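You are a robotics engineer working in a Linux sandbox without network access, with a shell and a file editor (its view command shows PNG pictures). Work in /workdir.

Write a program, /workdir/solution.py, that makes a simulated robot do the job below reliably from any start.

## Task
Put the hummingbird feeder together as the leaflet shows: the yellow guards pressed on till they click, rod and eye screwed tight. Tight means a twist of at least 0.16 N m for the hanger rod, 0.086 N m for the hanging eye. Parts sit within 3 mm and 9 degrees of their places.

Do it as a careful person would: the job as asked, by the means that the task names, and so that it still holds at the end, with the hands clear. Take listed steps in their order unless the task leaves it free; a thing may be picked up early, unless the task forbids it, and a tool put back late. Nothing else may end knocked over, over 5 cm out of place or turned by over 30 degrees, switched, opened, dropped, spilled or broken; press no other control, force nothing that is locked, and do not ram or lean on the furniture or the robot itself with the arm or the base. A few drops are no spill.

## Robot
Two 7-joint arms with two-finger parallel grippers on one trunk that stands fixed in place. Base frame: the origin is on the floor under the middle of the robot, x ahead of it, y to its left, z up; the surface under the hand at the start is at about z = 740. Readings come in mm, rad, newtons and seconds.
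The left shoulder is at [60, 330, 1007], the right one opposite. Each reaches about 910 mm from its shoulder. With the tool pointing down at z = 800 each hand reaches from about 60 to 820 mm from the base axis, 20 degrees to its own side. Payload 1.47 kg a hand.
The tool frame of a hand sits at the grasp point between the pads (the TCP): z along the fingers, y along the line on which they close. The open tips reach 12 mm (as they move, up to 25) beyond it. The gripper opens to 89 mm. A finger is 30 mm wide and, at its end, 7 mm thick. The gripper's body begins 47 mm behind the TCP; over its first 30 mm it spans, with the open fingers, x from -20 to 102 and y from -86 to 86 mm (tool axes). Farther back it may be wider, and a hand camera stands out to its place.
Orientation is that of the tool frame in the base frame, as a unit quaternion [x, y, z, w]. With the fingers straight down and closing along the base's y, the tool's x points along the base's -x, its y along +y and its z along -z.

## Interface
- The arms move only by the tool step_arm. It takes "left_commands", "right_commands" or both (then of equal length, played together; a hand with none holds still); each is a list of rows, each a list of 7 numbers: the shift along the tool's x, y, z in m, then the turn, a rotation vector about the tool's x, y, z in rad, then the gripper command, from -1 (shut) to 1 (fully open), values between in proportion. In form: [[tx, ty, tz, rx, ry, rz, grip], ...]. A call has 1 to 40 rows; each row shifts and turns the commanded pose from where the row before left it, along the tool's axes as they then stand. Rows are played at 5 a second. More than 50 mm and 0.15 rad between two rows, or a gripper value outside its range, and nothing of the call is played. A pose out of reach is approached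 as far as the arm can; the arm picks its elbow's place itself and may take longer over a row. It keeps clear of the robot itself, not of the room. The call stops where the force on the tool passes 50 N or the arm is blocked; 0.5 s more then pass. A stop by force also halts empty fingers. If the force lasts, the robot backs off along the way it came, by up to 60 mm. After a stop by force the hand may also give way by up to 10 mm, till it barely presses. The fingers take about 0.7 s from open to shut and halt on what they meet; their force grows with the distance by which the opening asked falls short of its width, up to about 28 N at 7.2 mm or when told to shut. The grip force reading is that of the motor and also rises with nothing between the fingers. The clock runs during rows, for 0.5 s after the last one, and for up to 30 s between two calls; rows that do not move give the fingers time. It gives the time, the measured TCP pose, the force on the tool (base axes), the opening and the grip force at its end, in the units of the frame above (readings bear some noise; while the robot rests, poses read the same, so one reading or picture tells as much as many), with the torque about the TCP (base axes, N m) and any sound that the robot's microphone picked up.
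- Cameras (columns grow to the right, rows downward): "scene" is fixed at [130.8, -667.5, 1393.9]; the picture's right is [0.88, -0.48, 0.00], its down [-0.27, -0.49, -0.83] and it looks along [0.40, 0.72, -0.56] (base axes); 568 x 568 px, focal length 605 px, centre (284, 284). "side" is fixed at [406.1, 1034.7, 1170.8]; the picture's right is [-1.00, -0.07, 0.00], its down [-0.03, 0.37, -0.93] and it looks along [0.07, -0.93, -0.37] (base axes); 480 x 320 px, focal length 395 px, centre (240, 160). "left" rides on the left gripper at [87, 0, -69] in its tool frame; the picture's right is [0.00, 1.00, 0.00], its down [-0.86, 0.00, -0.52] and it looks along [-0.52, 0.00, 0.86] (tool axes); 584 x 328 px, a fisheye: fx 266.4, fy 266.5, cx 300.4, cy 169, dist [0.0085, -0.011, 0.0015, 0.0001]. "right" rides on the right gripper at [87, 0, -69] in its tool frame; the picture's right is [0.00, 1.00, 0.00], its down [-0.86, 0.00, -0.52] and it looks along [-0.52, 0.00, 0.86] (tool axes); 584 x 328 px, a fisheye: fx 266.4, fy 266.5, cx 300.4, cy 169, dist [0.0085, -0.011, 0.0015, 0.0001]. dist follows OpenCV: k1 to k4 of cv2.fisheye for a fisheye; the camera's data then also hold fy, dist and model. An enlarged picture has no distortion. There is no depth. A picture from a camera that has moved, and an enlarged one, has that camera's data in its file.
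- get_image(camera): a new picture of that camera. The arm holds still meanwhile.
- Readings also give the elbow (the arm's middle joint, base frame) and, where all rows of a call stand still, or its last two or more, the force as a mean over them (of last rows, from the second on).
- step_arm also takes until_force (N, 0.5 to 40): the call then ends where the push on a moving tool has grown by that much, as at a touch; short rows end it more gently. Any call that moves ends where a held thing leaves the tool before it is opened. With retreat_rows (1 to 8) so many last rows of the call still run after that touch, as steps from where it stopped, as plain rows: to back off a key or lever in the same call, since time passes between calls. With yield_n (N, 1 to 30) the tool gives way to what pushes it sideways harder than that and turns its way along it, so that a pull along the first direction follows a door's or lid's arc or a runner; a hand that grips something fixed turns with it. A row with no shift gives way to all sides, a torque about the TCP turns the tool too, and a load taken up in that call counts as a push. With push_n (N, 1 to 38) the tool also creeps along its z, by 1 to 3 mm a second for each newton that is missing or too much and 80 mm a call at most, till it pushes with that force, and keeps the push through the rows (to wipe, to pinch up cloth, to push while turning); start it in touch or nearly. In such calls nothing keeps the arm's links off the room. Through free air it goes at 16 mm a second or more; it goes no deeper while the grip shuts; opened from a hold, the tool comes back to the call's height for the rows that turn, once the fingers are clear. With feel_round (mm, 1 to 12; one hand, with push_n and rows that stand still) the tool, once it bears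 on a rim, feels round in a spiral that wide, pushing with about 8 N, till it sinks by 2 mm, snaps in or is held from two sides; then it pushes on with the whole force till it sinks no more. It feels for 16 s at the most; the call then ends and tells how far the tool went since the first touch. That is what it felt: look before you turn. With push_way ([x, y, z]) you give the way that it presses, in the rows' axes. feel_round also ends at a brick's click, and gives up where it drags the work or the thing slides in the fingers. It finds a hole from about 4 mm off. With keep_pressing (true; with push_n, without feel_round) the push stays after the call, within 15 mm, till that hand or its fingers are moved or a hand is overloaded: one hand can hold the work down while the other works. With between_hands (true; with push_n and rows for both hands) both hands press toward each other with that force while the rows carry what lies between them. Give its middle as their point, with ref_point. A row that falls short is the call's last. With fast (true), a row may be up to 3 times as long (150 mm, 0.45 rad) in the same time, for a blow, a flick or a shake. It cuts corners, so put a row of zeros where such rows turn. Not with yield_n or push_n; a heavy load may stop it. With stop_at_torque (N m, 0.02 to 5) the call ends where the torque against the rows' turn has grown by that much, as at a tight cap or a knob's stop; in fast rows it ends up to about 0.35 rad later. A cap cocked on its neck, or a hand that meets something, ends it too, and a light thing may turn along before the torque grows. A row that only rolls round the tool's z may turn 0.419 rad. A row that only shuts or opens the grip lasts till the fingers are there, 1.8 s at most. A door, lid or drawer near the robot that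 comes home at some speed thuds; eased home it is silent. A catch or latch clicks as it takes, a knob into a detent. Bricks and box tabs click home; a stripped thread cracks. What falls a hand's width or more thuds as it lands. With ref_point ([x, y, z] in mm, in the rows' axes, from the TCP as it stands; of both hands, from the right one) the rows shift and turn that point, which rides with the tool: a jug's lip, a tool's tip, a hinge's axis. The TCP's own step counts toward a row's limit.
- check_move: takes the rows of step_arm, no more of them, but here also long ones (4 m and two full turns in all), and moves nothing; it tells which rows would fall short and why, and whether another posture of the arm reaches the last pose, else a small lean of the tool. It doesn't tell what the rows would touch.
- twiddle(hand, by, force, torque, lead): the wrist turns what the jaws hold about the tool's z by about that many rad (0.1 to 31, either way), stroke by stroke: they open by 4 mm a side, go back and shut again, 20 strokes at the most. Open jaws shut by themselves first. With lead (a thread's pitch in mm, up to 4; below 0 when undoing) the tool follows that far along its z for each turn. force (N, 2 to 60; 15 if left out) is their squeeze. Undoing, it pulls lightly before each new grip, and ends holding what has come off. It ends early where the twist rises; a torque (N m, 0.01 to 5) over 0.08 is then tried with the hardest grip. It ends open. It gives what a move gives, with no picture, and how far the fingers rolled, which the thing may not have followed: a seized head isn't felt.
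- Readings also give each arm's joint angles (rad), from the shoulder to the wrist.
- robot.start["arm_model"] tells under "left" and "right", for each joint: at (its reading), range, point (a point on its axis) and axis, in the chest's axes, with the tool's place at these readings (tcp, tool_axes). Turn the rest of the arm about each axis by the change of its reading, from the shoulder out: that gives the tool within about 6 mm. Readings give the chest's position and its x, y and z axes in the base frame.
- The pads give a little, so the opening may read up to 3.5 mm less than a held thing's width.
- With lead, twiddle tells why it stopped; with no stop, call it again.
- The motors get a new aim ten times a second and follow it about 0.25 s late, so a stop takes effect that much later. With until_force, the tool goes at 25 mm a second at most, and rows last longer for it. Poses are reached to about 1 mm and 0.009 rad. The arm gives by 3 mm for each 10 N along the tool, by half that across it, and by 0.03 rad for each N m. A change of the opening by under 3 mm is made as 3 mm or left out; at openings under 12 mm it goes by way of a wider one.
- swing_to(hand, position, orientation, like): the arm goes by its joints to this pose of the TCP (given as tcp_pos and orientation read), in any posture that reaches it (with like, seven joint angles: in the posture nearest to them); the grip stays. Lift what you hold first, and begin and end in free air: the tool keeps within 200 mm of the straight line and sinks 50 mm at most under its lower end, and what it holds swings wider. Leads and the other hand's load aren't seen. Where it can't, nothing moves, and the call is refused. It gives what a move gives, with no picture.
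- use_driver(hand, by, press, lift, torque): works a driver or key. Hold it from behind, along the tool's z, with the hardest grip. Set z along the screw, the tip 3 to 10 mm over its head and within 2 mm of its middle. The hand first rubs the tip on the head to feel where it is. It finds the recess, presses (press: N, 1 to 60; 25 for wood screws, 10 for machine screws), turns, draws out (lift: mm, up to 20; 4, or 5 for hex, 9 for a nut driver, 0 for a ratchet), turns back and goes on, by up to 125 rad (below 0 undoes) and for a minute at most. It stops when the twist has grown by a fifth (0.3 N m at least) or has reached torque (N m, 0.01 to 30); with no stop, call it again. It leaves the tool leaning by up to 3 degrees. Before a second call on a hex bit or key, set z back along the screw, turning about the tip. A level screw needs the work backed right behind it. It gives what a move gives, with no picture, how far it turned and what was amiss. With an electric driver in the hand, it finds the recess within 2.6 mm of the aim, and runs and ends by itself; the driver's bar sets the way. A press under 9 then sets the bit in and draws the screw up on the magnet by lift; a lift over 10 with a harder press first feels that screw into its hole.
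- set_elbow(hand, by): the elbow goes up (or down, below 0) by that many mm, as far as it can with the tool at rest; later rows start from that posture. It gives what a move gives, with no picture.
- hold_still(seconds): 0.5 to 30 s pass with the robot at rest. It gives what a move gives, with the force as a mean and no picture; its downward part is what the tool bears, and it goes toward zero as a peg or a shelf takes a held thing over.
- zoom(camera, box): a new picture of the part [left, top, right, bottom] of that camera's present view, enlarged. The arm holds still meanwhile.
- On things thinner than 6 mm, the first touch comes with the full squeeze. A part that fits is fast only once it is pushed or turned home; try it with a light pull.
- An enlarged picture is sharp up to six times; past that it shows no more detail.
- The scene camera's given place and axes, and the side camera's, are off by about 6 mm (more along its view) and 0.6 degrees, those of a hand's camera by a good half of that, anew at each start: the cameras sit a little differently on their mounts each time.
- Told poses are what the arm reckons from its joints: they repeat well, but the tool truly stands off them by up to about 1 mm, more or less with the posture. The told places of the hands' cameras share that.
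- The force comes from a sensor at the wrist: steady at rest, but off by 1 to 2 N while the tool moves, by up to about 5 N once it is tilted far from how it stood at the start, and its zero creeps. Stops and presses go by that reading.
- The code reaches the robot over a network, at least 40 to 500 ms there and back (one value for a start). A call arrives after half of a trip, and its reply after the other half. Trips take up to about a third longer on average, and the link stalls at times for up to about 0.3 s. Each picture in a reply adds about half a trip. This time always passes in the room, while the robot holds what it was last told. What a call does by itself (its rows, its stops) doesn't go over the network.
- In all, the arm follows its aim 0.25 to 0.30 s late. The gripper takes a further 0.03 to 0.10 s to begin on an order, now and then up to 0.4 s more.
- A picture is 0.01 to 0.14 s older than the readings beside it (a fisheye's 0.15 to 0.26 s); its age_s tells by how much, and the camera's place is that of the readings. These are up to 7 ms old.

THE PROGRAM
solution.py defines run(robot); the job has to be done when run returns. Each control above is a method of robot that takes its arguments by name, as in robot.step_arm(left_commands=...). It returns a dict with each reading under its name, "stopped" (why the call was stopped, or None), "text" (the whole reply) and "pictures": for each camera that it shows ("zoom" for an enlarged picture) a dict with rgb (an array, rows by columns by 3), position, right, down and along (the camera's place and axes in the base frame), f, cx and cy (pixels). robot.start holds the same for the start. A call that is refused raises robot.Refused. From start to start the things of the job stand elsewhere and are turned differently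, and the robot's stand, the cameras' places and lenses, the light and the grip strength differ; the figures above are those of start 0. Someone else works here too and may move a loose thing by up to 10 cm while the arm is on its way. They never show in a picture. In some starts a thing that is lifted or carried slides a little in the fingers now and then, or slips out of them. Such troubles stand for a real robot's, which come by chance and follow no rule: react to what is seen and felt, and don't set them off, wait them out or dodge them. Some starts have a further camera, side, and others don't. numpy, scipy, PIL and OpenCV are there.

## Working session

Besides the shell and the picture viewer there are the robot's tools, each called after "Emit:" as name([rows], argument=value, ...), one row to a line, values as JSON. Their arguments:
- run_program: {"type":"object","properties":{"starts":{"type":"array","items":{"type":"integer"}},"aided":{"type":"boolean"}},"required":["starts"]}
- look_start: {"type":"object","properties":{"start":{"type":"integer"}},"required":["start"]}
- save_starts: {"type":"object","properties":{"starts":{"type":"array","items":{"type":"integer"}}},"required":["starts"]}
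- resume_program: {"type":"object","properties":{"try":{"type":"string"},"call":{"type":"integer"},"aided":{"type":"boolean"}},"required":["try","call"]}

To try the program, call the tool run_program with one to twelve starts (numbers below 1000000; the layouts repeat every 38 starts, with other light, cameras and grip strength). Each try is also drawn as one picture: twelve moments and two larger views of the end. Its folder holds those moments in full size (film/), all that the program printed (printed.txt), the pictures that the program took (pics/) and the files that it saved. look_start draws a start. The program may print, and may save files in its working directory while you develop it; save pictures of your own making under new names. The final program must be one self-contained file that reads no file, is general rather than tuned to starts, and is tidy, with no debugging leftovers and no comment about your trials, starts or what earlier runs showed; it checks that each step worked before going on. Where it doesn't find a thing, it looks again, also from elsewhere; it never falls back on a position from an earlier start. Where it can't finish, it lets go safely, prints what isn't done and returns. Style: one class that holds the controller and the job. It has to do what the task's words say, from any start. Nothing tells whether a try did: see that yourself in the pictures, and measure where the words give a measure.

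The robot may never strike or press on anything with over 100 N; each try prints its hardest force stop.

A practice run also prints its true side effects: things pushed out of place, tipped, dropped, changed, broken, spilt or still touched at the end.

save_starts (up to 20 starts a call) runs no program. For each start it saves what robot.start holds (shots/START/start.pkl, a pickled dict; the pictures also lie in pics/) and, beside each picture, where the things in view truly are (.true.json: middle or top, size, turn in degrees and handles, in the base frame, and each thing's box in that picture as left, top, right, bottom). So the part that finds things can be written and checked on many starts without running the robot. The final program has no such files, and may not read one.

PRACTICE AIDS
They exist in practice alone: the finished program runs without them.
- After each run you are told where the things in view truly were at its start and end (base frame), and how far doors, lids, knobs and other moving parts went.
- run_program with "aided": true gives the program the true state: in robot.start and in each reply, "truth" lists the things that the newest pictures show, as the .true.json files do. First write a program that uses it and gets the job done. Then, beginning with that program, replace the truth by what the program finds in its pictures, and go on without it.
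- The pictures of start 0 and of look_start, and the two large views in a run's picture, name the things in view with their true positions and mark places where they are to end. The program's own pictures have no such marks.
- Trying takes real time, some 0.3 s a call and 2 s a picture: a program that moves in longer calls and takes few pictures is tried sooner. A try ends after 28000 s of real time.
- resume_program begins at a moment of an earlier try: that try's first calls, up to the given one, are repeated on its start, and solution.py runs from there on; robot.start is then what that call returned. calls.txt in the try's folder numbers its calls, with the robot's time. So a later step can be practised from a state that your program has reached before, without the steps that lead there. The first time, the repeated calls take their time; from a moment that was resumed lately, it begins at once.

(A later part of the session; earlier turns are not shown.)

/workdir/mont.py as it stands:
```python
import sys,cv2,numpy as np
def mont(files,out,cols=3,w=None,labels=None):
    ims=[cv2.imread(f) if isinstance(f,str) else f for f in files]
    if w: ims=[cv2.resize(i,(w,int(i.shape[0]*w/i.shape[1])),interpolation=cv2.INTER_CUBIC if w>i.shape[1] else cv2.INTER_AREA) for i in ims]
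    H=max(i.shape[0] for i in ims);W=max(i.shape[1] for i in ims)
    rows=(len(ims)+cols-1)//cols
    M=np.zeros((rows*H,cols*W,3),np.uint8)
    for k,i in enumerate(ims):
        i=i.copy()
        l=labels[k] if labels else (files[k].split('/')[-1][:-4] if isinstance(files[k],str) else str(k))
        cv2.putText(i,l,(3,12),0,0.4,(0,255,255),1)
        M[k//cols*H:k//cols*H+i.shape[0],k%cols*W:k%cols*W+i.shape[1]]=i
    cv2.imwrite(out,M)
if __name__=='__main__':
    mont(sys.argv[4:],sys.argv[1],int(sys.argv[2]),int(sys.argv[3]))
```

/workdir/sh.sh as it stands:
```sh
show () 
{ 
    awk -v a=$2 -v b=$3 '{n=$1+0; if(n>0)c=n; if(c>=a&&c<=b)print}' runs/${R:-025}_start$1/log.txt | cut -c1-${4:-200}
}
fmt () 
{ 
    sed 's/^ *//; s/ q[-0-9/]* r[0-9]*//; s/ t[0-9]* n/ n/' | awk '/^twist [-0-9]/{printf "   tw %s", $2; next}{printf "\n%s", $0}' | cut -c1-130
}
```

```bash
cd /workdir; cat src/20_cam.py; cat src/30_find.py
```

```text
# ---------------------------------------------------------------- pictures

def camera_axes(picture):
    return Rotation.from_matrix(np.array([picture['right'], picture['down'], picture['along']], float).T).as_matrix()


def make_view(picture, place, mount):
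    """A picture with its camera, which is told to be at place. mount is the camera's true frame
    within its told one, or None while that isn't known."""
    told = frame(place, camera_axes(picture))
    return Record(rgb=np.asarray(picture['rgb']), told=told, T=told if mount is None else told @ mount,
                  f=picture['f'], centre=np.array([picture['cx'], picture['cy']], float) - 0.5,
                  dist=picture.get('dist'), rough=mount is None, tone=None, screens=[])


def project(view, points, T=None):
    T = view.T if T is None else T
    q = (np.asarray(points, float) - T[:3, 3]) @ T[:3, :3]
    if view.dist is None:
        return view.centre + view.f * q[..., :2] / np.maximum(q[..., 2:], 1e-3)
    r = np.linalg.norm(q[..., :2], axis=-1, keepdims=True) + 1e-9
    a = np.arctan2(r, q[..., 2:])
    return view.centre + view.f * a * np.polyval([*view.dist[::-1], 1], a * a) * q[..., :2] / r


def sight(view, pixels):
    """Unit rays through pixels, in the base frame."""
    q = (np.asarray(pixels, float) - view.centre) / view.f
    r = np.linalg.norm(q, axis=-1, keepdims=True) + 1e-9
    a = np.arctan(r) if view.dist is None else r / np.polyval([*view.dist[::-1], 1], r * r)
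    return np.concatenate([np.sin(a) * q / r, np.cos(a)], axis=-1) @ view.T[:3, :3].T


def on_level(view, pixels, z):
    ray = sight(view, pixels)
    return view.T[:3, 3] + ray * (z - view.T[2, 3]) / np.minimum(ray[..., 2:], -1e-3)


def in_picture(view, pixels, border=2):
    height, width = view.rgb.shape[:2]
    return np.all((pixels >= border) & (pixels <= np.array([width, height]) - 1 - border), axis=-1)


def all_pixels(view):
    return np.dstack(np.indices(view.rgb.shape[:2])[::-1])


def sample(image, pixels):
    flat = np.asarray(pixels, np.float32).reshape(-1, 2)
    rows = -(-len(flat) // 1000)
    grid = np.resize(flat, (rows, 1000, 2))
    out = cv2.remap(image, grid, None, cv2.INTER_LINEAR, borderMode=cv2.BORDER_REPLICATE)
    return out.reshape(rows * 1000, -1)[:len(flat)].reshape(*np.shape(pixels)[:-1], -1)


def tone(view):
    """The picture as smoothed log colour, in which a change of hue counts for more than a shadow."""
    if view.tone is None:
        logs = np.log(cv2.GaussianBlur(view.rgb.astype(np.float32), (0, 0), 1.0) + 25)
        grey = logs.mean(axis=2, keepdims=True)
        view.tone = 2 * logs - 1.3 * grey
    return view.tone


def edge_normals(view, points, tangents):
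    pixels = project(view, points)
    along = unit(project(view, points + 0.1 * tangents) - pixels)
    return pixels, np.stack([-along[:, 1], along[:, 0]], 1)


def nearest_edges(view, pixels, normals, span):
    """Along each normal, the offset in pixels of the best edge within span, and its strength."""
    offsets = np.arange(-int(span) - 2, int(span) + 3)
    line = sample(tone(view), pixels[:, None] + normals[:, None] * offsets[None, :, None])
    slope = np.linalg.norm(line[:, 2:] - line[:, :-2], axis=2)
    before, here, after = slope[:, :-2], slope[:, 1:-1], slope[:, 2:]
    offsets = offsets[2:-2]
    merit = ((here >= before) & (here > after)) * np.sqrt(here) * np.exp(-(offsets / span) ** 2 * 1.5)
    best = merit.argmax(axis=1)
    before, here, after, merit = (a[np.arange(len(best)), best] for a in (before, here, after, merit))
    fraction = np.clip(0.5 * (before - after) / np.minimum(before - 2 * here + after, -1e-9), -0.5, 0.5)
    return offsets[best] + fraction, here * (merit > 0) * in_picture(view, pixels, span)


def edge_fit(views, place, guess, spread, spans=(1.6, 1.0, 0.6, 0.4), gap=1.2):
    """Refines the parameters guess so that a model's edges fall on those in the pictures.
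    place(parameters, view) gives the solids, their frame and the camera's frame; spread is how far
    each parameter may be off; spans are the search widths in mm. Gives the parameters and the
    share of the edges that were met."""
    x, spread = np.array(guess, float), np.array(spread, float)
    steps = np.diag(spread * 1e-3)
    share = 0.0
    for stage, span in enumerate(spans):
        if stage in (0, len(spans) - 2):
            models = []
            for view in views:
                solids, T, camera = place(x, view)
                back = np.linalg.inv(T)
                models.append(visible_edges(solids, carry(back, camera[:3, 3]), gap, placed(view.screens, back)))
        for _ in range(3):
            rows, misses, weights, met = [], [], [], []
            for view, (points, tangents) in zip(views, models):
                if len(points) < 8:
                    continue
                _, T, camera = place(x, view)
                seen = Record(**{**vars(view), 'T': camera, 'tone': tone(view)})
                pixels, normals = edge_normals(seen, carry(T, points), tangents @ T[:3, :3].T)
                scale = view.f / np.linalg.norm(carry(T, points).mean(axis=0) - camera[:3, 3])
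                width = max(2.0, span * scale)
                offset, strength = nearest_edges(seen, pixels, normals, width)
                moved = [place(x + step, view) for step in steps]
                rows.append(np.stack([((project(view, carry(M, points), C) - pixels) * normals).sum(axis=1)
                                      for _, M, C in moved], 1) / (1e-3 * scale))
                misses.append(offset / scale)
                weights.append(np.clip(strength / 0.15, 0, 1) ** 2 / (1 + (offset / (0.4 * width)) ** 2) ** 2)
                met.append(((np.abs(offset) < max(1.0, 0.3 * scale)) & (strength > 0.035))[in_picture(view, pixels)])
            if not rows:
                return x, 0.0
            J, miss, weight = np.vstack(rows), np.concatenate(misses), np.concatenate(weights)
            x = x + spread * np.linalg.solve(J.T @ (J * weight[:, None]) + np.eye(len(x)),
                                             J.T @ (miss * weight) - (x - guess) / spread)
            met = np.concatenate(met)
            share = float(met.sum() / max(len(met), 8))
    return x, share


def edge_field(view, shrink):
    """Edge direction (as a doubled angle) times a saturating strength, in a shrunken picture."""
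    small = cv2.resize(tone(view), None, fx=shrink, fy=shrink, interpolation=cv2.INTER_AREA)
    gx, gy = (cv2.Sobel(small, cv2.CV_32F, dx, 1 - dx) / 4 for dx in (1, 0))
    field = np.dstack([(gx * gx - gy * gy).sum(axis=2), 2 * (gx * gy).sum(axis=2)])
    field /= (gx * gx + gy * gy).sum(axis=2, keepdims=True) + 0.07 ** 2
    return cv2.GaussianBlur(field, (0, 0), 0.8)


def edge_search(view, solids, frames, span, grain=0.45, normal=UP, gap=1.5):
    """Slides the model's edges over the picture, by up to span mm from each of the frames and across
    normal. Gives (score, frame) for each, the best first."""
    scale = view.f / np.linalg.norm(frames[0][:3, 3] - view.T[:3, 3])
    shrink = min(1.0, 1 / (scale * grain))
    reach = int(np.ceil(span * scale * shrink))
    field = cv2.copyMakeBorder(edge_field(view, shrink), *[reach] * 4, cv2.BORDER_CONSTANT)
    found = []
    for T in frames:
        back = np.linalg.inv(T)
        points, tangents = visible_edges(solids, carry(back, view.T[:3, 3]), gap, placed(view.screens, back))
        points = carry(T, points)
        pixels, normals = edge_normals(view, points, tangents @ T[:3, :3].T)
        seen = in_picture(view, pixels, 2 / shrink)
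        if seen.sum() < 12:
            found.append((0.0, T))
            continue
        cells = np.round((pixels[seen] + 0.5) * shrink - 0.5).astype(int)
        (nx, ny), low, high = normals[seen].T, cells.min(axis=0), cells.max(axis=0)
        stencil = np.zeros((*(high - low + 1)[::-1], 2), np.float32)
        np.add.at(stencil, tuple((cells - low).T[::-1]), np.stack([nx * nx - ny * ny, 2 * nx * ny], 1))
        window = field[low[1]:high[1] + 2 * reach + 1, low[0]:high[0] + 2 * reach + 1]
        _, score, _, where = cv2.minMaxLoc(cv2.matchTemplate(window, stencil, cv2.TM_CCORR))
        middle = points[seen].mean(axis=0)
        ray = sight(view, project(view, middle) + (np.array(where) - reach) / shrink)
        shift = view.T[:3, 3] + ray * ((middle - view.T[:3, 3]) @ normal) / (ray @ normal) - middle
        found.append((score / (seen.sum() + 8), frame(T[:3, 3] + shift, T[:3, :3])))
    return sorted(found, key=lambda pair: -pair[0])
# ---------------------------------------------------------------- finding parts

def mat_colour(view):
    """The mat's colour straight below the camera, or None where it hardly shows there."""
    r, g, b = view.rgb[sight(view, all_pixels(view))[..., 2] < -0.85].T + 4.0
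    teal = (g > 1.15 * r) & (b > 1.05 * r) & (g > 40)
    return np.median(np.stack([r[teal], g[teal], b[teal]]), axis=1) if teal.sum() > 3000 else None


def colour_masks(view, mat):
    """Which pixels have which colour, judged against the mat's so that the light doesn't matter."""
    r, g, b = np.moveaxis(np.log((cv2.GaussianBlur(view.rgb.astype(np.float32), (0, 0), 0.8) + 4) / mat), 2, 0)
    warmth, yellowness = r - g, g - b
    red = warmth > 0.7 + 0.9 * np.maximum(yellowness, 0)
    yellow = (yellowness > 0.35) & (yellowness > 1.9 * (warmth - 0.25)) & (g > -1.6)
    grey = (warmth > 0.2) & (warmth < 0.47) & (yellowness < 0.16)
    black = (grey & (g < -0.45)) | ((g < -0.9) & (warmth > 0.1) & (warmth < 0.5)) | (g < -1.5)
    return {'red': red, 'yellow': yellow, 'white': grey & (g > -0.35), 'black': black & ~red & ~yellow,
            'mat': (warmth < 0.2) & (np.abs(yellowness) < 0.2) & (g > -1.3)}


def paint(view, clouds, grow=0):
    """The pixels covered by the convex hulls of these clouds of points."""
    mask = np.zeros(view.rgb.shape[:2], np.uint8)
    for points in clouds:
        pixels = np.clip(project(view, points), -4000, 4000)
        cv2.fillConvexPoly(mask, cv2.convexHull(np.round(pixels * 4).astype(np.int32)), 1, shift=2)
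    return (cv2.dilate(mask, np.ones((2 * grow + 1,) * 2, np.uint8)) if grow else mask) > 0


def outline(view, kind, T):
    """The pixels that a part covers with its main colour."""
    model = KINDS[kind]
    return paint(view, [carry(T, points) for solid, points in zip(model.solids, model.skins)
                        if solid.colour == model.colour])


def surroundings(view, part, margin):
    """The pixels within margin mm of all that a part takes up."""
    grow = int(np.ceil(margin * view.f / np.linalg.norm(middle(part) - view.T[:3, 3])))
    return paint(view, [carry(part.T, hull) for hull in KINDS[part.kind].hulls], grow)


def overlap(view, masks, kind, T):
    """How well a part's outline and the patch of its colour there agree, from 0 to 1."""
    colour = KINDS[kind].colour
    others = [carry(T, points) for solid, points in zip(KINDS[kind].solids, KINDS[kind].skins)
              if solid.colour not in (colour, None)]
    open_view = masks['table'] & ~paint(view, others + [skin(screen) for screen in view.screens])
    drawn = outline(view, kind, T) & open_view
    _, labels = cv2.connectedComponents((masks[colour] & open_view).astype(np.uint8))
    patch = np.isin(labels, np.unique(labels[drawn])) & (labels > 0)
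    weight = 0.3 if kind == 'flower' else 1.0       # a flower's shaded side doesn't look white
    return (drawn & patch).sum() / max(patch.sum() + weight * (drawn & ~patch).sum(), 1)


def refine(view, solids, frames, span, spread, axes=np.eye(3), normal=UP):
    """The frame, near one of frames, at which a model fits a picture best, and how well it does. It is
    sought within span across normal; spread is how far it may then be off, along and about axes."""
    T = edge_search(view, solids, frames, span, normal=normal)[0][1]
    height, eye = T[2, 3], view.T[:3, 3]
    if view.rough:      # the camera may stand nearer or farther than told
        depths = [shifted(T, unit(T[:3, 3] - eye) * depth) for depth in range(-16, 17, 4)]
        T, spread = edge_search(view, solids, depths, 3)[0][1], (3, 3, 3, *spread[3:])
    step, share = edge_fit([view], lambda x, seen: (solids, nudge(T, x, axes), seen.T), np.zeros(6), spread)
    T = nudge(T, step, axes)
    if view.rough:
        T = shifted(T, (T[:3, 3] - eye) * (height - T[2, 3]) / (T[2, 3] - eye[2]))
    return T, share


def freedom(T, level=True):
    """How far a resting part's place and turn may be off a first guess, in mm and rad."""
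    if not level:
        return (2, 2, 3, 0.15, 0.15, 0.15)
    return (2, 2, 0.05, 1e-5, 1e-5, 0.1) if abs(T[2, 2]) > 0.99 else (2, 2, 0.5, 0.02, 0.02, 0.1)


def kinds_for(colour, area):
    """The kinds of part that a patch of this colour and area (mm²) may belong to."""
    if area > 6000:
        return {'white': ['basin'], 'red': ['cover']}.get(colour, [])
    return {'white': ['flower'], 'red': ['moat', 'rod'], 'yellow': ['guard'], 'black': ['perch', 'eye']}[colour]


def identify(view, masks, kinds, ray, beds, level):
    """The kind, frame and quality of the part that best explains what lies along a ray. beds are the
    (height, tilt) with which it may rest there."""
    best = (None, None, 0.0)
    for kind in kinds:
        model = KINDS[kind]
        body = np.vstack([points for solid, points in zip(model.solids, model.skins) if solid.colour == model.colour])
        body = (body.min(axis=0) + body.max(axis=0)) / 2 if kind != 'basin' else UP * RIM
        for (rank, (attitude, period, step)), (ground, tilt) in itertools.product(enumerate(model.rests), beds):
            frames = []
            for yaw in range(0, period, step):
                T = resting(kind, tilt @ turn('z', yaw) @ attitude, np.zeros(3), ground)
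                centre = carry(T, body)
                T[:3, 3] += view.T[:3, 3] + ray * (centre[2] - view.T[2, 3]) / ray[2] - centre
                frames.append(T)
            T, share = refine(view, model.solids, frames, min(8 + model.size / 2, 45), freedom(frames[0], level))
            quality = share * overlap(view, masks, kind, T) * (0.85 if rank else 1.0)
            if quality > best[2]:
                best = (kind, T, quality)
            if quality > 0.65:
                return best
    return best
```

```bash
cd /workdir; grep -n "sits badly" -B1 runs/028_start*/log.txt | cut -c1-190; python3 mont.py v/a.png 3 480 runs/028_start217/f0356_load.jpg runs/028_start217/f0383_load.jpg runs/028_start217/f0352_guard.jpg runs/028_start222/f0290_load.jpg runs/028_start214/f0391_load.jpg runs/028_start214/f0462_load.jpg
```

```text
runs/028_start214/log.txt-470-  391 fit load [601.4  -70.85  82.55] d [ 0.01  0.02 -0.88] yaw -45.1 (+0.1) lean 3.1 share 0.67 perch [611.0, -80.0] y-45.0 t3 z[72. 89.] | flower [591.0, -61.
runs/028_start214/log.txt:471: PRINT Setback: the perch sits badly in the fingers. 
--
runs/028_start214/log.txt-558-  462 fit load [513.5  -70.25  82.33] d [-0.02  0.01 -1.07] yaw -135.0 (+0.0) lean 3.1 share 0.75 perch [504.0, -79.0] y-135.0 t3 z[72. 89.] | flower [526.0, -6
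runs/028_start214/log.txt:559: PRINT Setback: the perch sits badly in the fingers. 
--
runs/028_start217/log.txt-434-  356 fit load [429.   -82.36   7.36] d [-0.31  0.71 -0.  ] yaw -0.0 (-0.0) lean 0.0 share 0.12 guard [429.0, -82.0] y-131.0 t0 z[ 0. 15.]
runs/028_start217/log.txt:435: PRINT Setback: the guard sits badly in the fingers. 
--
runs/028_start217/log.txt-470-  383 fit load [430.28 -82.99   7.36] d [ 0.53 -0.15  0.  ] yaw 0.0 (+0.0) lean 0.0 share 0.28 guard [429.0, -82.0] y-131.0 t0 z[ 0. 15.]
runs/028_start217/log.txt:471: PRINT Setback: the guard sits badly in the fingers. 
--
runs/028_start217/log.txt-554-  446 fit load [429.13 -80.68   7.36] d [-0.65  1.52  0.  ] yaw -0.0 (-0.0) lean 0.0 share 0.16 guard [430.0, -82.0] y-131.0 t0 z[ 0. 15.]
runs/028_start217/log.txt:555: PRINT Setback: the guard sits badly in the fingers. 
--
runs/028_start217/log.txt-587-  470 fit load [432.31 -87.33   7.36] d [ 1.84 -4.33  0.  ] yaw 0.0 (+0.0) lean 0.0 share 0.11 guard [430.0, -83.0] y-131.0 t0 z[ 0. 15.]
runs/028_start217/log.txt:588: PRINT Setback: the guard sits badly in the fingers. 
--
runs/028_start217/log.txt-622-  496 fit load [432.52 -86.97   7.36] d [ 2.29 -4.59  0.  ] yaw 0.0 (-0.0) lean 0.0 share 0.13 guard [430.0, -82.0] y-131.0 t0 z[ 0. 15.]
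runs/028_start217/log.txt:623: PRINT Setback: the guard sits badly in the fingers. 
--
runs/028_start217/log.txt-654-  519 fit load [432.05 -86.36   7.36] d [ 1.79 -4.91 -0.  ] yaw -0.0 (+0.0) lean 0.0 share 0.12 guard [430.0, -81.0] y-130.0 t0 z[ 0. 15.]
runs/028_start217/log.txt:655: PRINT Setback: the guard sits badly in the fingers. 
--
runs/028_start217/log.txt-691-  547 fit load [431.56 -86.13   7.36] d [ 1.54 -5.04 -0.  ] yaw -0.0 (-0.0) lean 0.0 share 0.08 guard [430.0, -81.0] y-130.0 t0 z[ 0. 15.]
runs/028_start217/log.txt:692: PRINT Setback: the guard sits badly in the fingers. 
--
runs/028_start217/log.txt-724-  571 fit load [428.28 -78.98   7.36] d [-1.18  1.25  0.  ] yaw 0.0 (+0.0) lean 0.0 share 0.11 guard [429.0, -80.0] y-130.0 t0 z[ 0. 15.]
runs/028_start217/log.txt:725: PRINT Setback: the guard sits badly in the fingers. 
--
runs/028_start217/log.txt-757-  595 fit load [429.22 -79.84   7.36] d [ 0.45  0.   -0.  ] yaw 0.0 (-0.0) lean 0.0 share 0.23 guard [429.0, -80.0] y-130.0 t0 z[ 0. 15.]
runs/028_start217/log.txt:758: PRINT Setback: the guard sits badly in the fingers. 
--
runs/028_start217/log.txt-792-  621 fit load [429.37 -81.27   7.36] d [ 0.31 -0.41 -0.  ] yaw 0.0 (-0.0) lean 0.0 share 0.23 guard [429.0, -81.0] y-130.0 t0 z[ 0. 15.]
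runs/028_start217/log.txt:793: PRINT Setback: the guard sits badly in the fingers. 
--
runs/028_start222/log.txt-357-  290 fit load [479.26   8.15  77.49] d [-4.58 -2.69 -4.2 ] yaw 45.1 (+0.0) lean 0.1 share 0.73 guard [482.0, 5.0] y-111.0 t0 z[74. 89.] | flower [491.0, -2.0] 
runs/028_start222/log.txt:358: PRINT Setback: the guard sits badly in the fingers. 
--
runs/028_start222/log.txt-396-  318 fit load [546.3  -12.05  76.45] d [ 1.91 -3.12 -8.7 ] yaw 135.3 (-0.0) lean 0.2 share 0.57 guard [553.0, -7.0] y-21.0 t0 z[78. 92.] | flower [558.0, -1.0]
runs/028_start222/log.txt:397: PRINT Setback: the guard sits badly in the fingers. 
```

View /workdir/v/a.png

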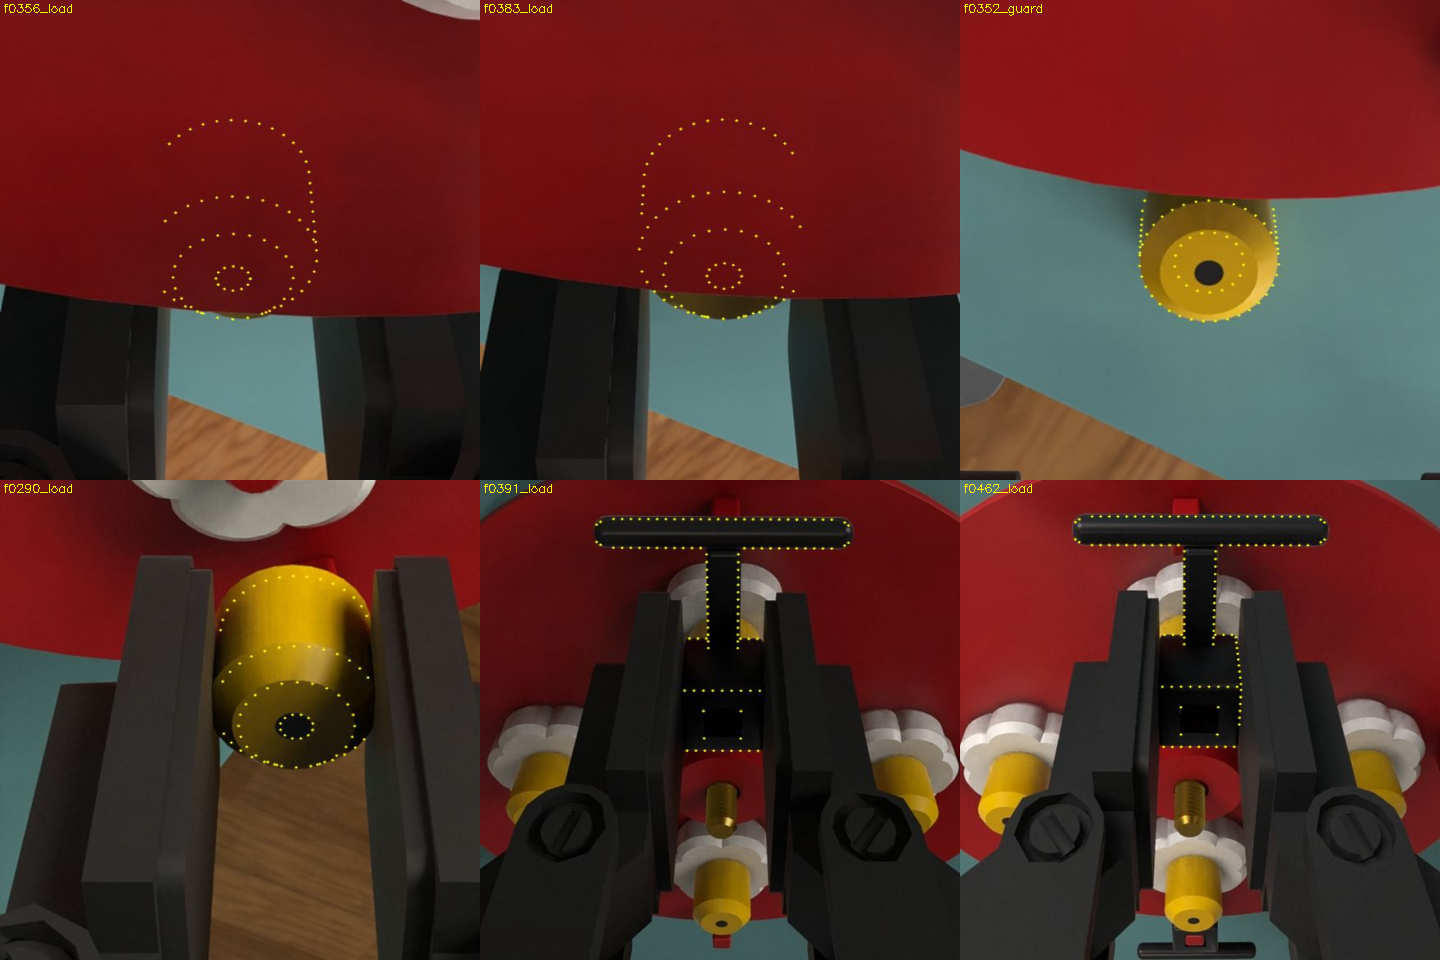

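```bash
cd /workdir; . ./sh.sh; export R=028; grep -n "met something" runs/028_start223/log.txt | head -3; n=$(grep -n "met something" runs/028_start223/log.txt | head -1 | cut -d: -f1); sed -n "$((n-14)),$((n+4))p" runs/028_start223/log.txt | cut -c1-260; ls runs/028_start223/film; echo; show 213 655 706 230
```

```text
438: PRINT Setback: the fingers met something on the way to the guard. 
467: PRINT Setback: the fingers met something on the way to the guard. 
494: PRINT Setback: the fingers met something on the way to the guard. 
  354 L t489 n4  [578.1  33.3  90.1] e [ 0.4 -0.7  6.5] y-30 q2/34/15 r1172 F [-2.6  1.5 11.2] Mz 0.0 w 0.0 
  355 L t491 n4  [578.5  32.9  90. ] e [ 1.1 -1.4  9.4] y-30 q2/34/15 r1182 F [-3.6  1.5 15.4] Mz 0.0 w 0.0 
  356 L t492 n4  [578.5  33.3  88.8] e [ 1.7 -1.4 11.2] y-30 q2/34/15 r1192 F [-4.   2.8 18.7] Mz -0.01 w 0.0 heard: snap
  357 L t494 n7  [577.3  33.7 119.6] e [-0.5  0.1  0. ] y-30 q2/35/13 r1200 F [-0.3 -0.8  0.1] Mz -0.01 w 0.0 
 ==== step 16 add ('guard', 4) call 357 cpu 59 real 1200
 > pick plan(right guard cost 12.6 yaw 90 pitch 0 h0 -> [521.  24.  77.] yaw -45 pitch 0)
  358 L t497 n12  [380.8 441.6 249.6] e [ 0.8  1.6 -0.4] y0 q-33/12/-25 r1206 F [-0.4 -0.5  0.2] Mz 0.0 w 0.0 
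  359 R t501 n17  [ 530.  -347.    97.2] e [-0.  -0.4 -0.5] y90 q54/-58/-108 r1211 F [-0.1 -0.4 -0.2] Mz 0.0 w 28.8 
  > scan right
  361 fit guard [ 529.27 -360.13    0.11] d [-0.76  0.43  0.  ] yaw 0.0 (+0.0) lean 0.0 share 0.98 guard [530.0, -360.0] y133.0 t0 z[ 0. 14.]
  361 fit guard [ 529.28 -360.13    0.11] d [ 0. -0.  0.] yaw 0.0 (+0.0) lean 0.0 share 0.98 guard [530.0, -360.0] y133.0 t0 z[ 0. 14.]
  361 fit guard [ 529.17 -358.63   14.11] d [-0.1   1.49 -0.  ] yaw 0.0 (+0.0) lean 180.0 share 0.72 guard [530.0, -360.0] y133.0 t0 z[ 0. 14.]
  362 R t503 n5  [ 530.1 -347.2   46.6] e [ 0.8 -1.1  1.5] y90 q49/-51/-114 r1217 F [-0.4 -0.6  5.7] Mz -0.03 w 28.8 
  363 R t504 n4 {'until_force': 5.0} [ 530.  -346.8   46.4] e [ 0.7 -0.7 18.7] y90 q49/-51/-113 r1220 F [-0.6 -0.3  1. ] Mz -0.01 w 28.8 stopped in row 3 (right hand): the force on the tool changed by as much as was asked
 PRINT Setback: the fingers met something on the way to the guard. 
 > recover
  > let_go
   364 R t506 n1  [ 529.  -347.1   46.9] e [-0.3 -1.   0.5] y90 q49/-51/-113 r1223 F [-0.  -0.4  1.2] Mz -0.01 w 40.7 
   365 R t507 n4  [ 528.4 -346.8   86.1] e [-0.9 -0.7 -0.3] y90 q53/-56/-109 r1226 F [-0.3 -0.3  0.1] Mz 0.0 w 41.2 
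00_0s.png
01_34s.png
02_60s.png
03_98s.png
04_125s.png
05_183s.png
06_232s.png
07_322s.png
08_397s.png
09_554s.png
10_652s.png
11_744s.png

  655 R t948 n3  [532.2  50.5 166.6] e [ 0.5 -0.1 -0.2] y173 q37/3/-133 r2682 F [-0.2  0.4 -0. ] Mz -0.01 w 38.4 
  656 R t949 n2  [531.2  50.9 166.7] e [-0.1  0.2 -0.3] y173 q37/3/-133 r2684 F [-0.1 -0.1  0.1] Mz -0.01 w 38.4 
  657 R t950 n2  [531.2  50.9 166.7] e [-0.4  0.3 -0.4] y173 q37/3/-133 r2685 F [-0.1  0.   0.1] Mz -0.01 w 38.4 
        twist -0.010
  658 R t952 n1  [531.3  51.6 167.7] e [-0.3  1.   0.6] y173 q37/3/-133 r2694 F [-0.2  1.4  1.1] Mz -0.01 w 17.6 
  659 R t952 n2  [531.5  51.6 167.6] e [-0.1  1.   4. ] y173 q37/3/-133 r2705 F [-0.5  2.6  6. ] Mz -0.02 w 17.6 
  660 R t954 n22 {'stop_at_torque': 0.06} [533.5  52.2 168.1] e [1.9 1.6 5.4] y-86 q42/-4/-100 r2721 F [-0.4  0.9  0.7] Mz -0.01 w 17.6 stopped in row 5 (right hand): the torque grew by the amount asked
  661 R t955 n2  [533.8  53.  167.8] e [0.3 0.8 3.2] y138 q42/-4/-100 r2730 F [0.2 1.5 3.8] Mz -0.01 w 17.6 
  662 R t957 n5 {'stop_at_torque': 0.06} [535.2  52.3 167.9] e [1.7 0.1 3.4] y118 q44/-7/-81 r2745 F [1.3 1.5 3.6] Mz 0.01 w 17.6 
  663 R t958 n1  [534.7  52.5 167.9] e [1.2 0.3 0.4] y118 q44/-7/-80 r2750 F [1.6 1.6 1.4] Mz 0.02 w 17.6 
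  664 R t959 n2  [534.1  52.8 167.7] e [0.6 0.6 3.7] y118 q44/-7/-80 r2758 F [1.3 1.7 4.9] Mz 0.01 w 17.6 
  665 R t965 n17 {'stop_at_torque': 0.06} [534.7  52.1 170.3] e [ 1.2 -0.1  7. ] y-86 q70/-42/110 r2805 F [-1.6 -1.5  8.9] Mz -0.01 w 17.6 
  666 R t966 n1  [534.4  52.  170.3] e [ 0.9 -0.2  4. ] y-86 q70/-43/110 r2812 F [-0.7 -0.9  4.9] Mz -0.03 w 17.6 
  667 R t967 n1  [534.3  52.6 169.9] e [0.8 0.4 3.6] y-86 q70/-42/110 r2827 F [-1.   0.  -0.2] Mz -0.04 w 38.4 
  668 R t970 n12  [533.5  51.8 167.1] e [ 0.  -0.4  0.8] y174 q36/4/-134 r2869 F [-0.9 -0.6 -0.1] Mz -0.01 w 38.4 
  669 R t971 n4  [531.5  50.6 167.6] e [-0.2 -0.   0.8] y174 q36/4/-134 r2876 F [-0.8 -0.5 -0.5] Mz -0.01 w 38.4 
  670 fit feeder [536.37  44.84   0.  ] d [ 4.69 -5.8  -0.  ] yaw 50.6 (+0.0) lean 0.0 share 0.40 rod [527.0, 40.0] y145.0 t3 z[ 63. 193.] | cover [527.0, 36.0] y-116.0 t3 z[33. 67.] | basin [526.0, 36.0] y179.0 t3 z[-2. 75.]
  671 R t973 n3  [536.3  44.5 167.4] e [-0.1 -0.3  0.6] y174 q35/3/-134 r2888 F [-0.8 -0.4 -0.2] Mz -0.02 w 38.4 
        twist -0.020
  672 R t974 n1  [536.3  44.4 168.5] e [-0.1 -0.4  1.7] y174 q35/4/-134 r2896 F [-0.4 -1.1  1.4] Mz -0.01 w 17.6 
  673 R t976 n2  [537.2  44.6 168.6] e [ 0.8 -0.2  5.3] y174 q35/4/-134 r2903 F [-1.9 -3.   7.9] Mz 0.04 w 17.6 
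  674 R t981 n22 {'stop_at_torque': 0.06} [536.2  48.2 169.7] e [-0.2  3.4  7.3] y-87 q69/-41/111 r2948 F [-1.3  2.3  8.4] Mz -0.01 w 17.6 
  675 R t982 n1  [535.9  47.1 169.9] e [-0.5  2.3  4.5] y-87 q69/-41/111 r2956 F [0.1 1.9 4.6] Mz 0.0 w 17.6 
  676 R t983 n1  [536.3  47.1 169.8] e [-0.1  2.3  4.4] y-87 q69/-41/111 r2968 F [-0.2  0.2 -0. ] Mz -0.01 w 38.4 
  677 R t986 n12  [536.1  44.8 166.8] e [-0.3 -0.   1.4] y173 q35/4/-134 r3001 F [-0.7  0.7 -0.1] Mz -0.03 w 38.4 
  678 R t988 n4  [535.9  45.4 168.4] e [-0.5  0.6  1.6] y173 q35/4/-134 r3010 F [-0.2  0.8 -0.7] Mz -0.02 w 38.0 
  679 R t989 n3  [535.8  45.4 168.4] e [-0.6  0.6  1.6] y173 q35/4/-134 r3016 F [-0.1  0.8 -0.5] Mz -0.02 w 38.4 
  680 R t990 n4  [536.8  44.9 167.5] e [0.4 0.1 0.7] y173 q35/4/-134 r3023 F [-0.3  0.9 -0.1] Mz -0.01 w 38.4 
  681 fit feeder [540.6   39.04   0.  ] d [ 4.24 -5.8   0.  ] yaw 50.6 (+0.0) lean 0.0 share 0.48 cover [539.0, 44.0] y-170.0 t22 z[ 17. 110.] | basin [538.0, 49.0] y127.0 t22 z[-21. 123.] | rod [545.0, 16.0] y-117.0 t22 z[ 69. 20
  682 R t992 n3  [541.   38.4 166.9] e [ 0.4 -0.6  0.1] y173 q34/4/-134 r3034 F [-0.7  1.1  0.2] Mz -0.01 w 38.0 
  683 R t993 n2  [540.8  38.7 166.9] e [ 0.5 -0.8  0.1] y173 q34/4/-134 r3041 F [-0.8  1.1  0.1] Mz -0.01 w 38.0 
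  684 R t994 n2  [540.9  39.2 166.9] e [ 0.7 -0.5  0.1] y173 q34/4/-134 r3047 F [-0.8  1.2 -0.1] Mz -0.01 w 38.0 
        twist -0.009
  685 R t995 n1  [540.7  39.4 167. ] e [ 0.5 -0.3  0.2] y173 q34/4/-134 r3056 F [-0.9  0.9  0.1] Mz -0.01 w 0.0 
  686 R t996 n1  [540.7  39.6 167.4] e [ 0.5 -0.1  0.6] y173 q34/4/-134 r3063 F [-0.6  1.3  0.6] Mz 0.0 w 37.6 
  687 R t997 n1  [540.6  40.2 167.4] e [0.4 0.5 0.6] y173 q34/4/-134 r3069 F [-0.7  1.3  0.1] Mz 0.0 w 37.6 
  688 R t998 n4  [541.   38.9 167.5] e [ 0.4 -0.1  0.7] y173 q34/4/-134 r3080 F [-0.6  1.3  0.3] Mz -0.01 w 37.6 
  689 fit feeder [541.21  44.39   0.  ] d [0.6  5.34 0.  ] yaw 50.6 (-0.0) lean 0.0 share 0.49 basin [541.0, 47.0] y126.0 t24 z[-22. 126.] | cover [542.0, 41.0] y-171.0 t24 z[ 13. 116.]
  690 R t1000 n3  [541.3  43.9 167. ] e [ 0.1 -0.5  0.2] y173 q34/4/-134 r3091 F [-0.3  1.1  1. ] Mz -0.01 w 37.6 
  691 R t1001 n2  [541.4  44.2 167. ] e [ 0.3 -0.5  0.3] y173 q34/4/-134 r3098 F [-0.5  1.2  0. ] Mz 0.0 w 37.6 
        twist 0.000
  692 R t1002 n1  [541.2  44.4 167.1] e [ 0.1 -0.3  0.4] y173 q34/4/-134 r3107 F [-0.6  1.1  0.1] Mz 0.0 w 0.0 
  693 R t1003 n1  [541.   44.5 167.8] e [-0.1 -0.2  1.1] y173 q34/4/-134 r3117 F [-0.3  1.2  0.5] Mz 0.0 w 37.6 
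  694 R t1004 n1  [541.   44.5 167.8] e [-0.1 -0.2  1.1] y173 q34/4/-134 r3123 F [0.1 1.1 0.9] Mz 0.0 w 37.6 
  695 R t1006 n4  [541.   44.5 167.8] e [-0.2  0.1  1. ] y173 q34/4/-134 r3133 F [-0.   1.2  1. ] Mz 0.0 w 37.6 
  696 fit feeder [541.56  46.51   0.  ] d [0.35 2.12 0.  ] yaw 50.6 (+0.0) lean 0.0 share 0.54 basin [542.0, 49.0] y124.0 t22 z[-19. 121.] | cover [544.0, 43.0] y-173.0 t22 z[ 14. 113.]
  697 R t1007 n3  [542.   46.  167.1] e [ 0.4 -0.5  0.3] y173 q34/4/-134 r3149 F [-0.3  1.   0.6] Mz 0.0 w 37.6 
  698 R t1008 n2  [542.1  46.  167.1] e [ 0.8 -0.9  0.4] y173 q34/4/-134 r3161 F [-0.3  0.8 -0.4] Mz 0.0 w 37.6 
  699 R t1009 n2  [541.   46.6 167.2] e [ 0.1 -0.6  0.7] y173 q35/4/-134 r3173 F [-0.5  1.  -0.2] Mz 0.0 w 37.6 
        twist 0.000
  700 R t1010 n1  [540.9  46.7 167.2] e [ 0.  -0.5  0.7] y173 q35/4/-134 r3188 F [-0.7  1.  -0.3] Mz 0.0 w 0.0 
  701 R t1012 n1  [541.2  47.1 167.2] e [ 0.3 -0.1  0.7] y173 q35/5/-134 r3201 F [-0.5  1.3  0.4] Mz -0.01 w 37.6 
 PRINT Setback: the rod is not on its thread. 
 > recover
  > let_go
   702 L t1012 n1  [380.3 439.9 249.7] e [ 0.3 -0.1 -0.3] y0 q9/-24/-8 r3211 F [ 0.2 -0.1 -0.3] Mz -0.01 w 38.4 
   703 R t1014 n1  [541.3  47.2 166.9] e [ 0.4 -0.   0.4] y173 q35/5/-134 r3220 F [-0.5  1.2 -0.1] Mz -0.01 w 49.6 
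   704 R t1015 n4  [541.3  46.5 206.7] e [ 0.4 -0.7  0.2] y173 q34/5/-134 r3236 F [-0.7  0.7 -0.6] Mz -0.01 w 49.6 
  > look_at_feeder left 110
   705 R t1020 n22  [ 378.6 -440.2  249.9] e [-1.4 -0.2 -0.1] y0 q1/-17/-11 r3244 F [-0.5  0.3 -0.1] Mz -0.01 w 49.6 
   706 L t1023 n11  [432.7 106.  231.6] e [-0.6 -0.4 -0.3] y0 q13/23/48 r3247 F [ 0.1 -0.8 -0.8] Mz 0.06 w 38.4 
```

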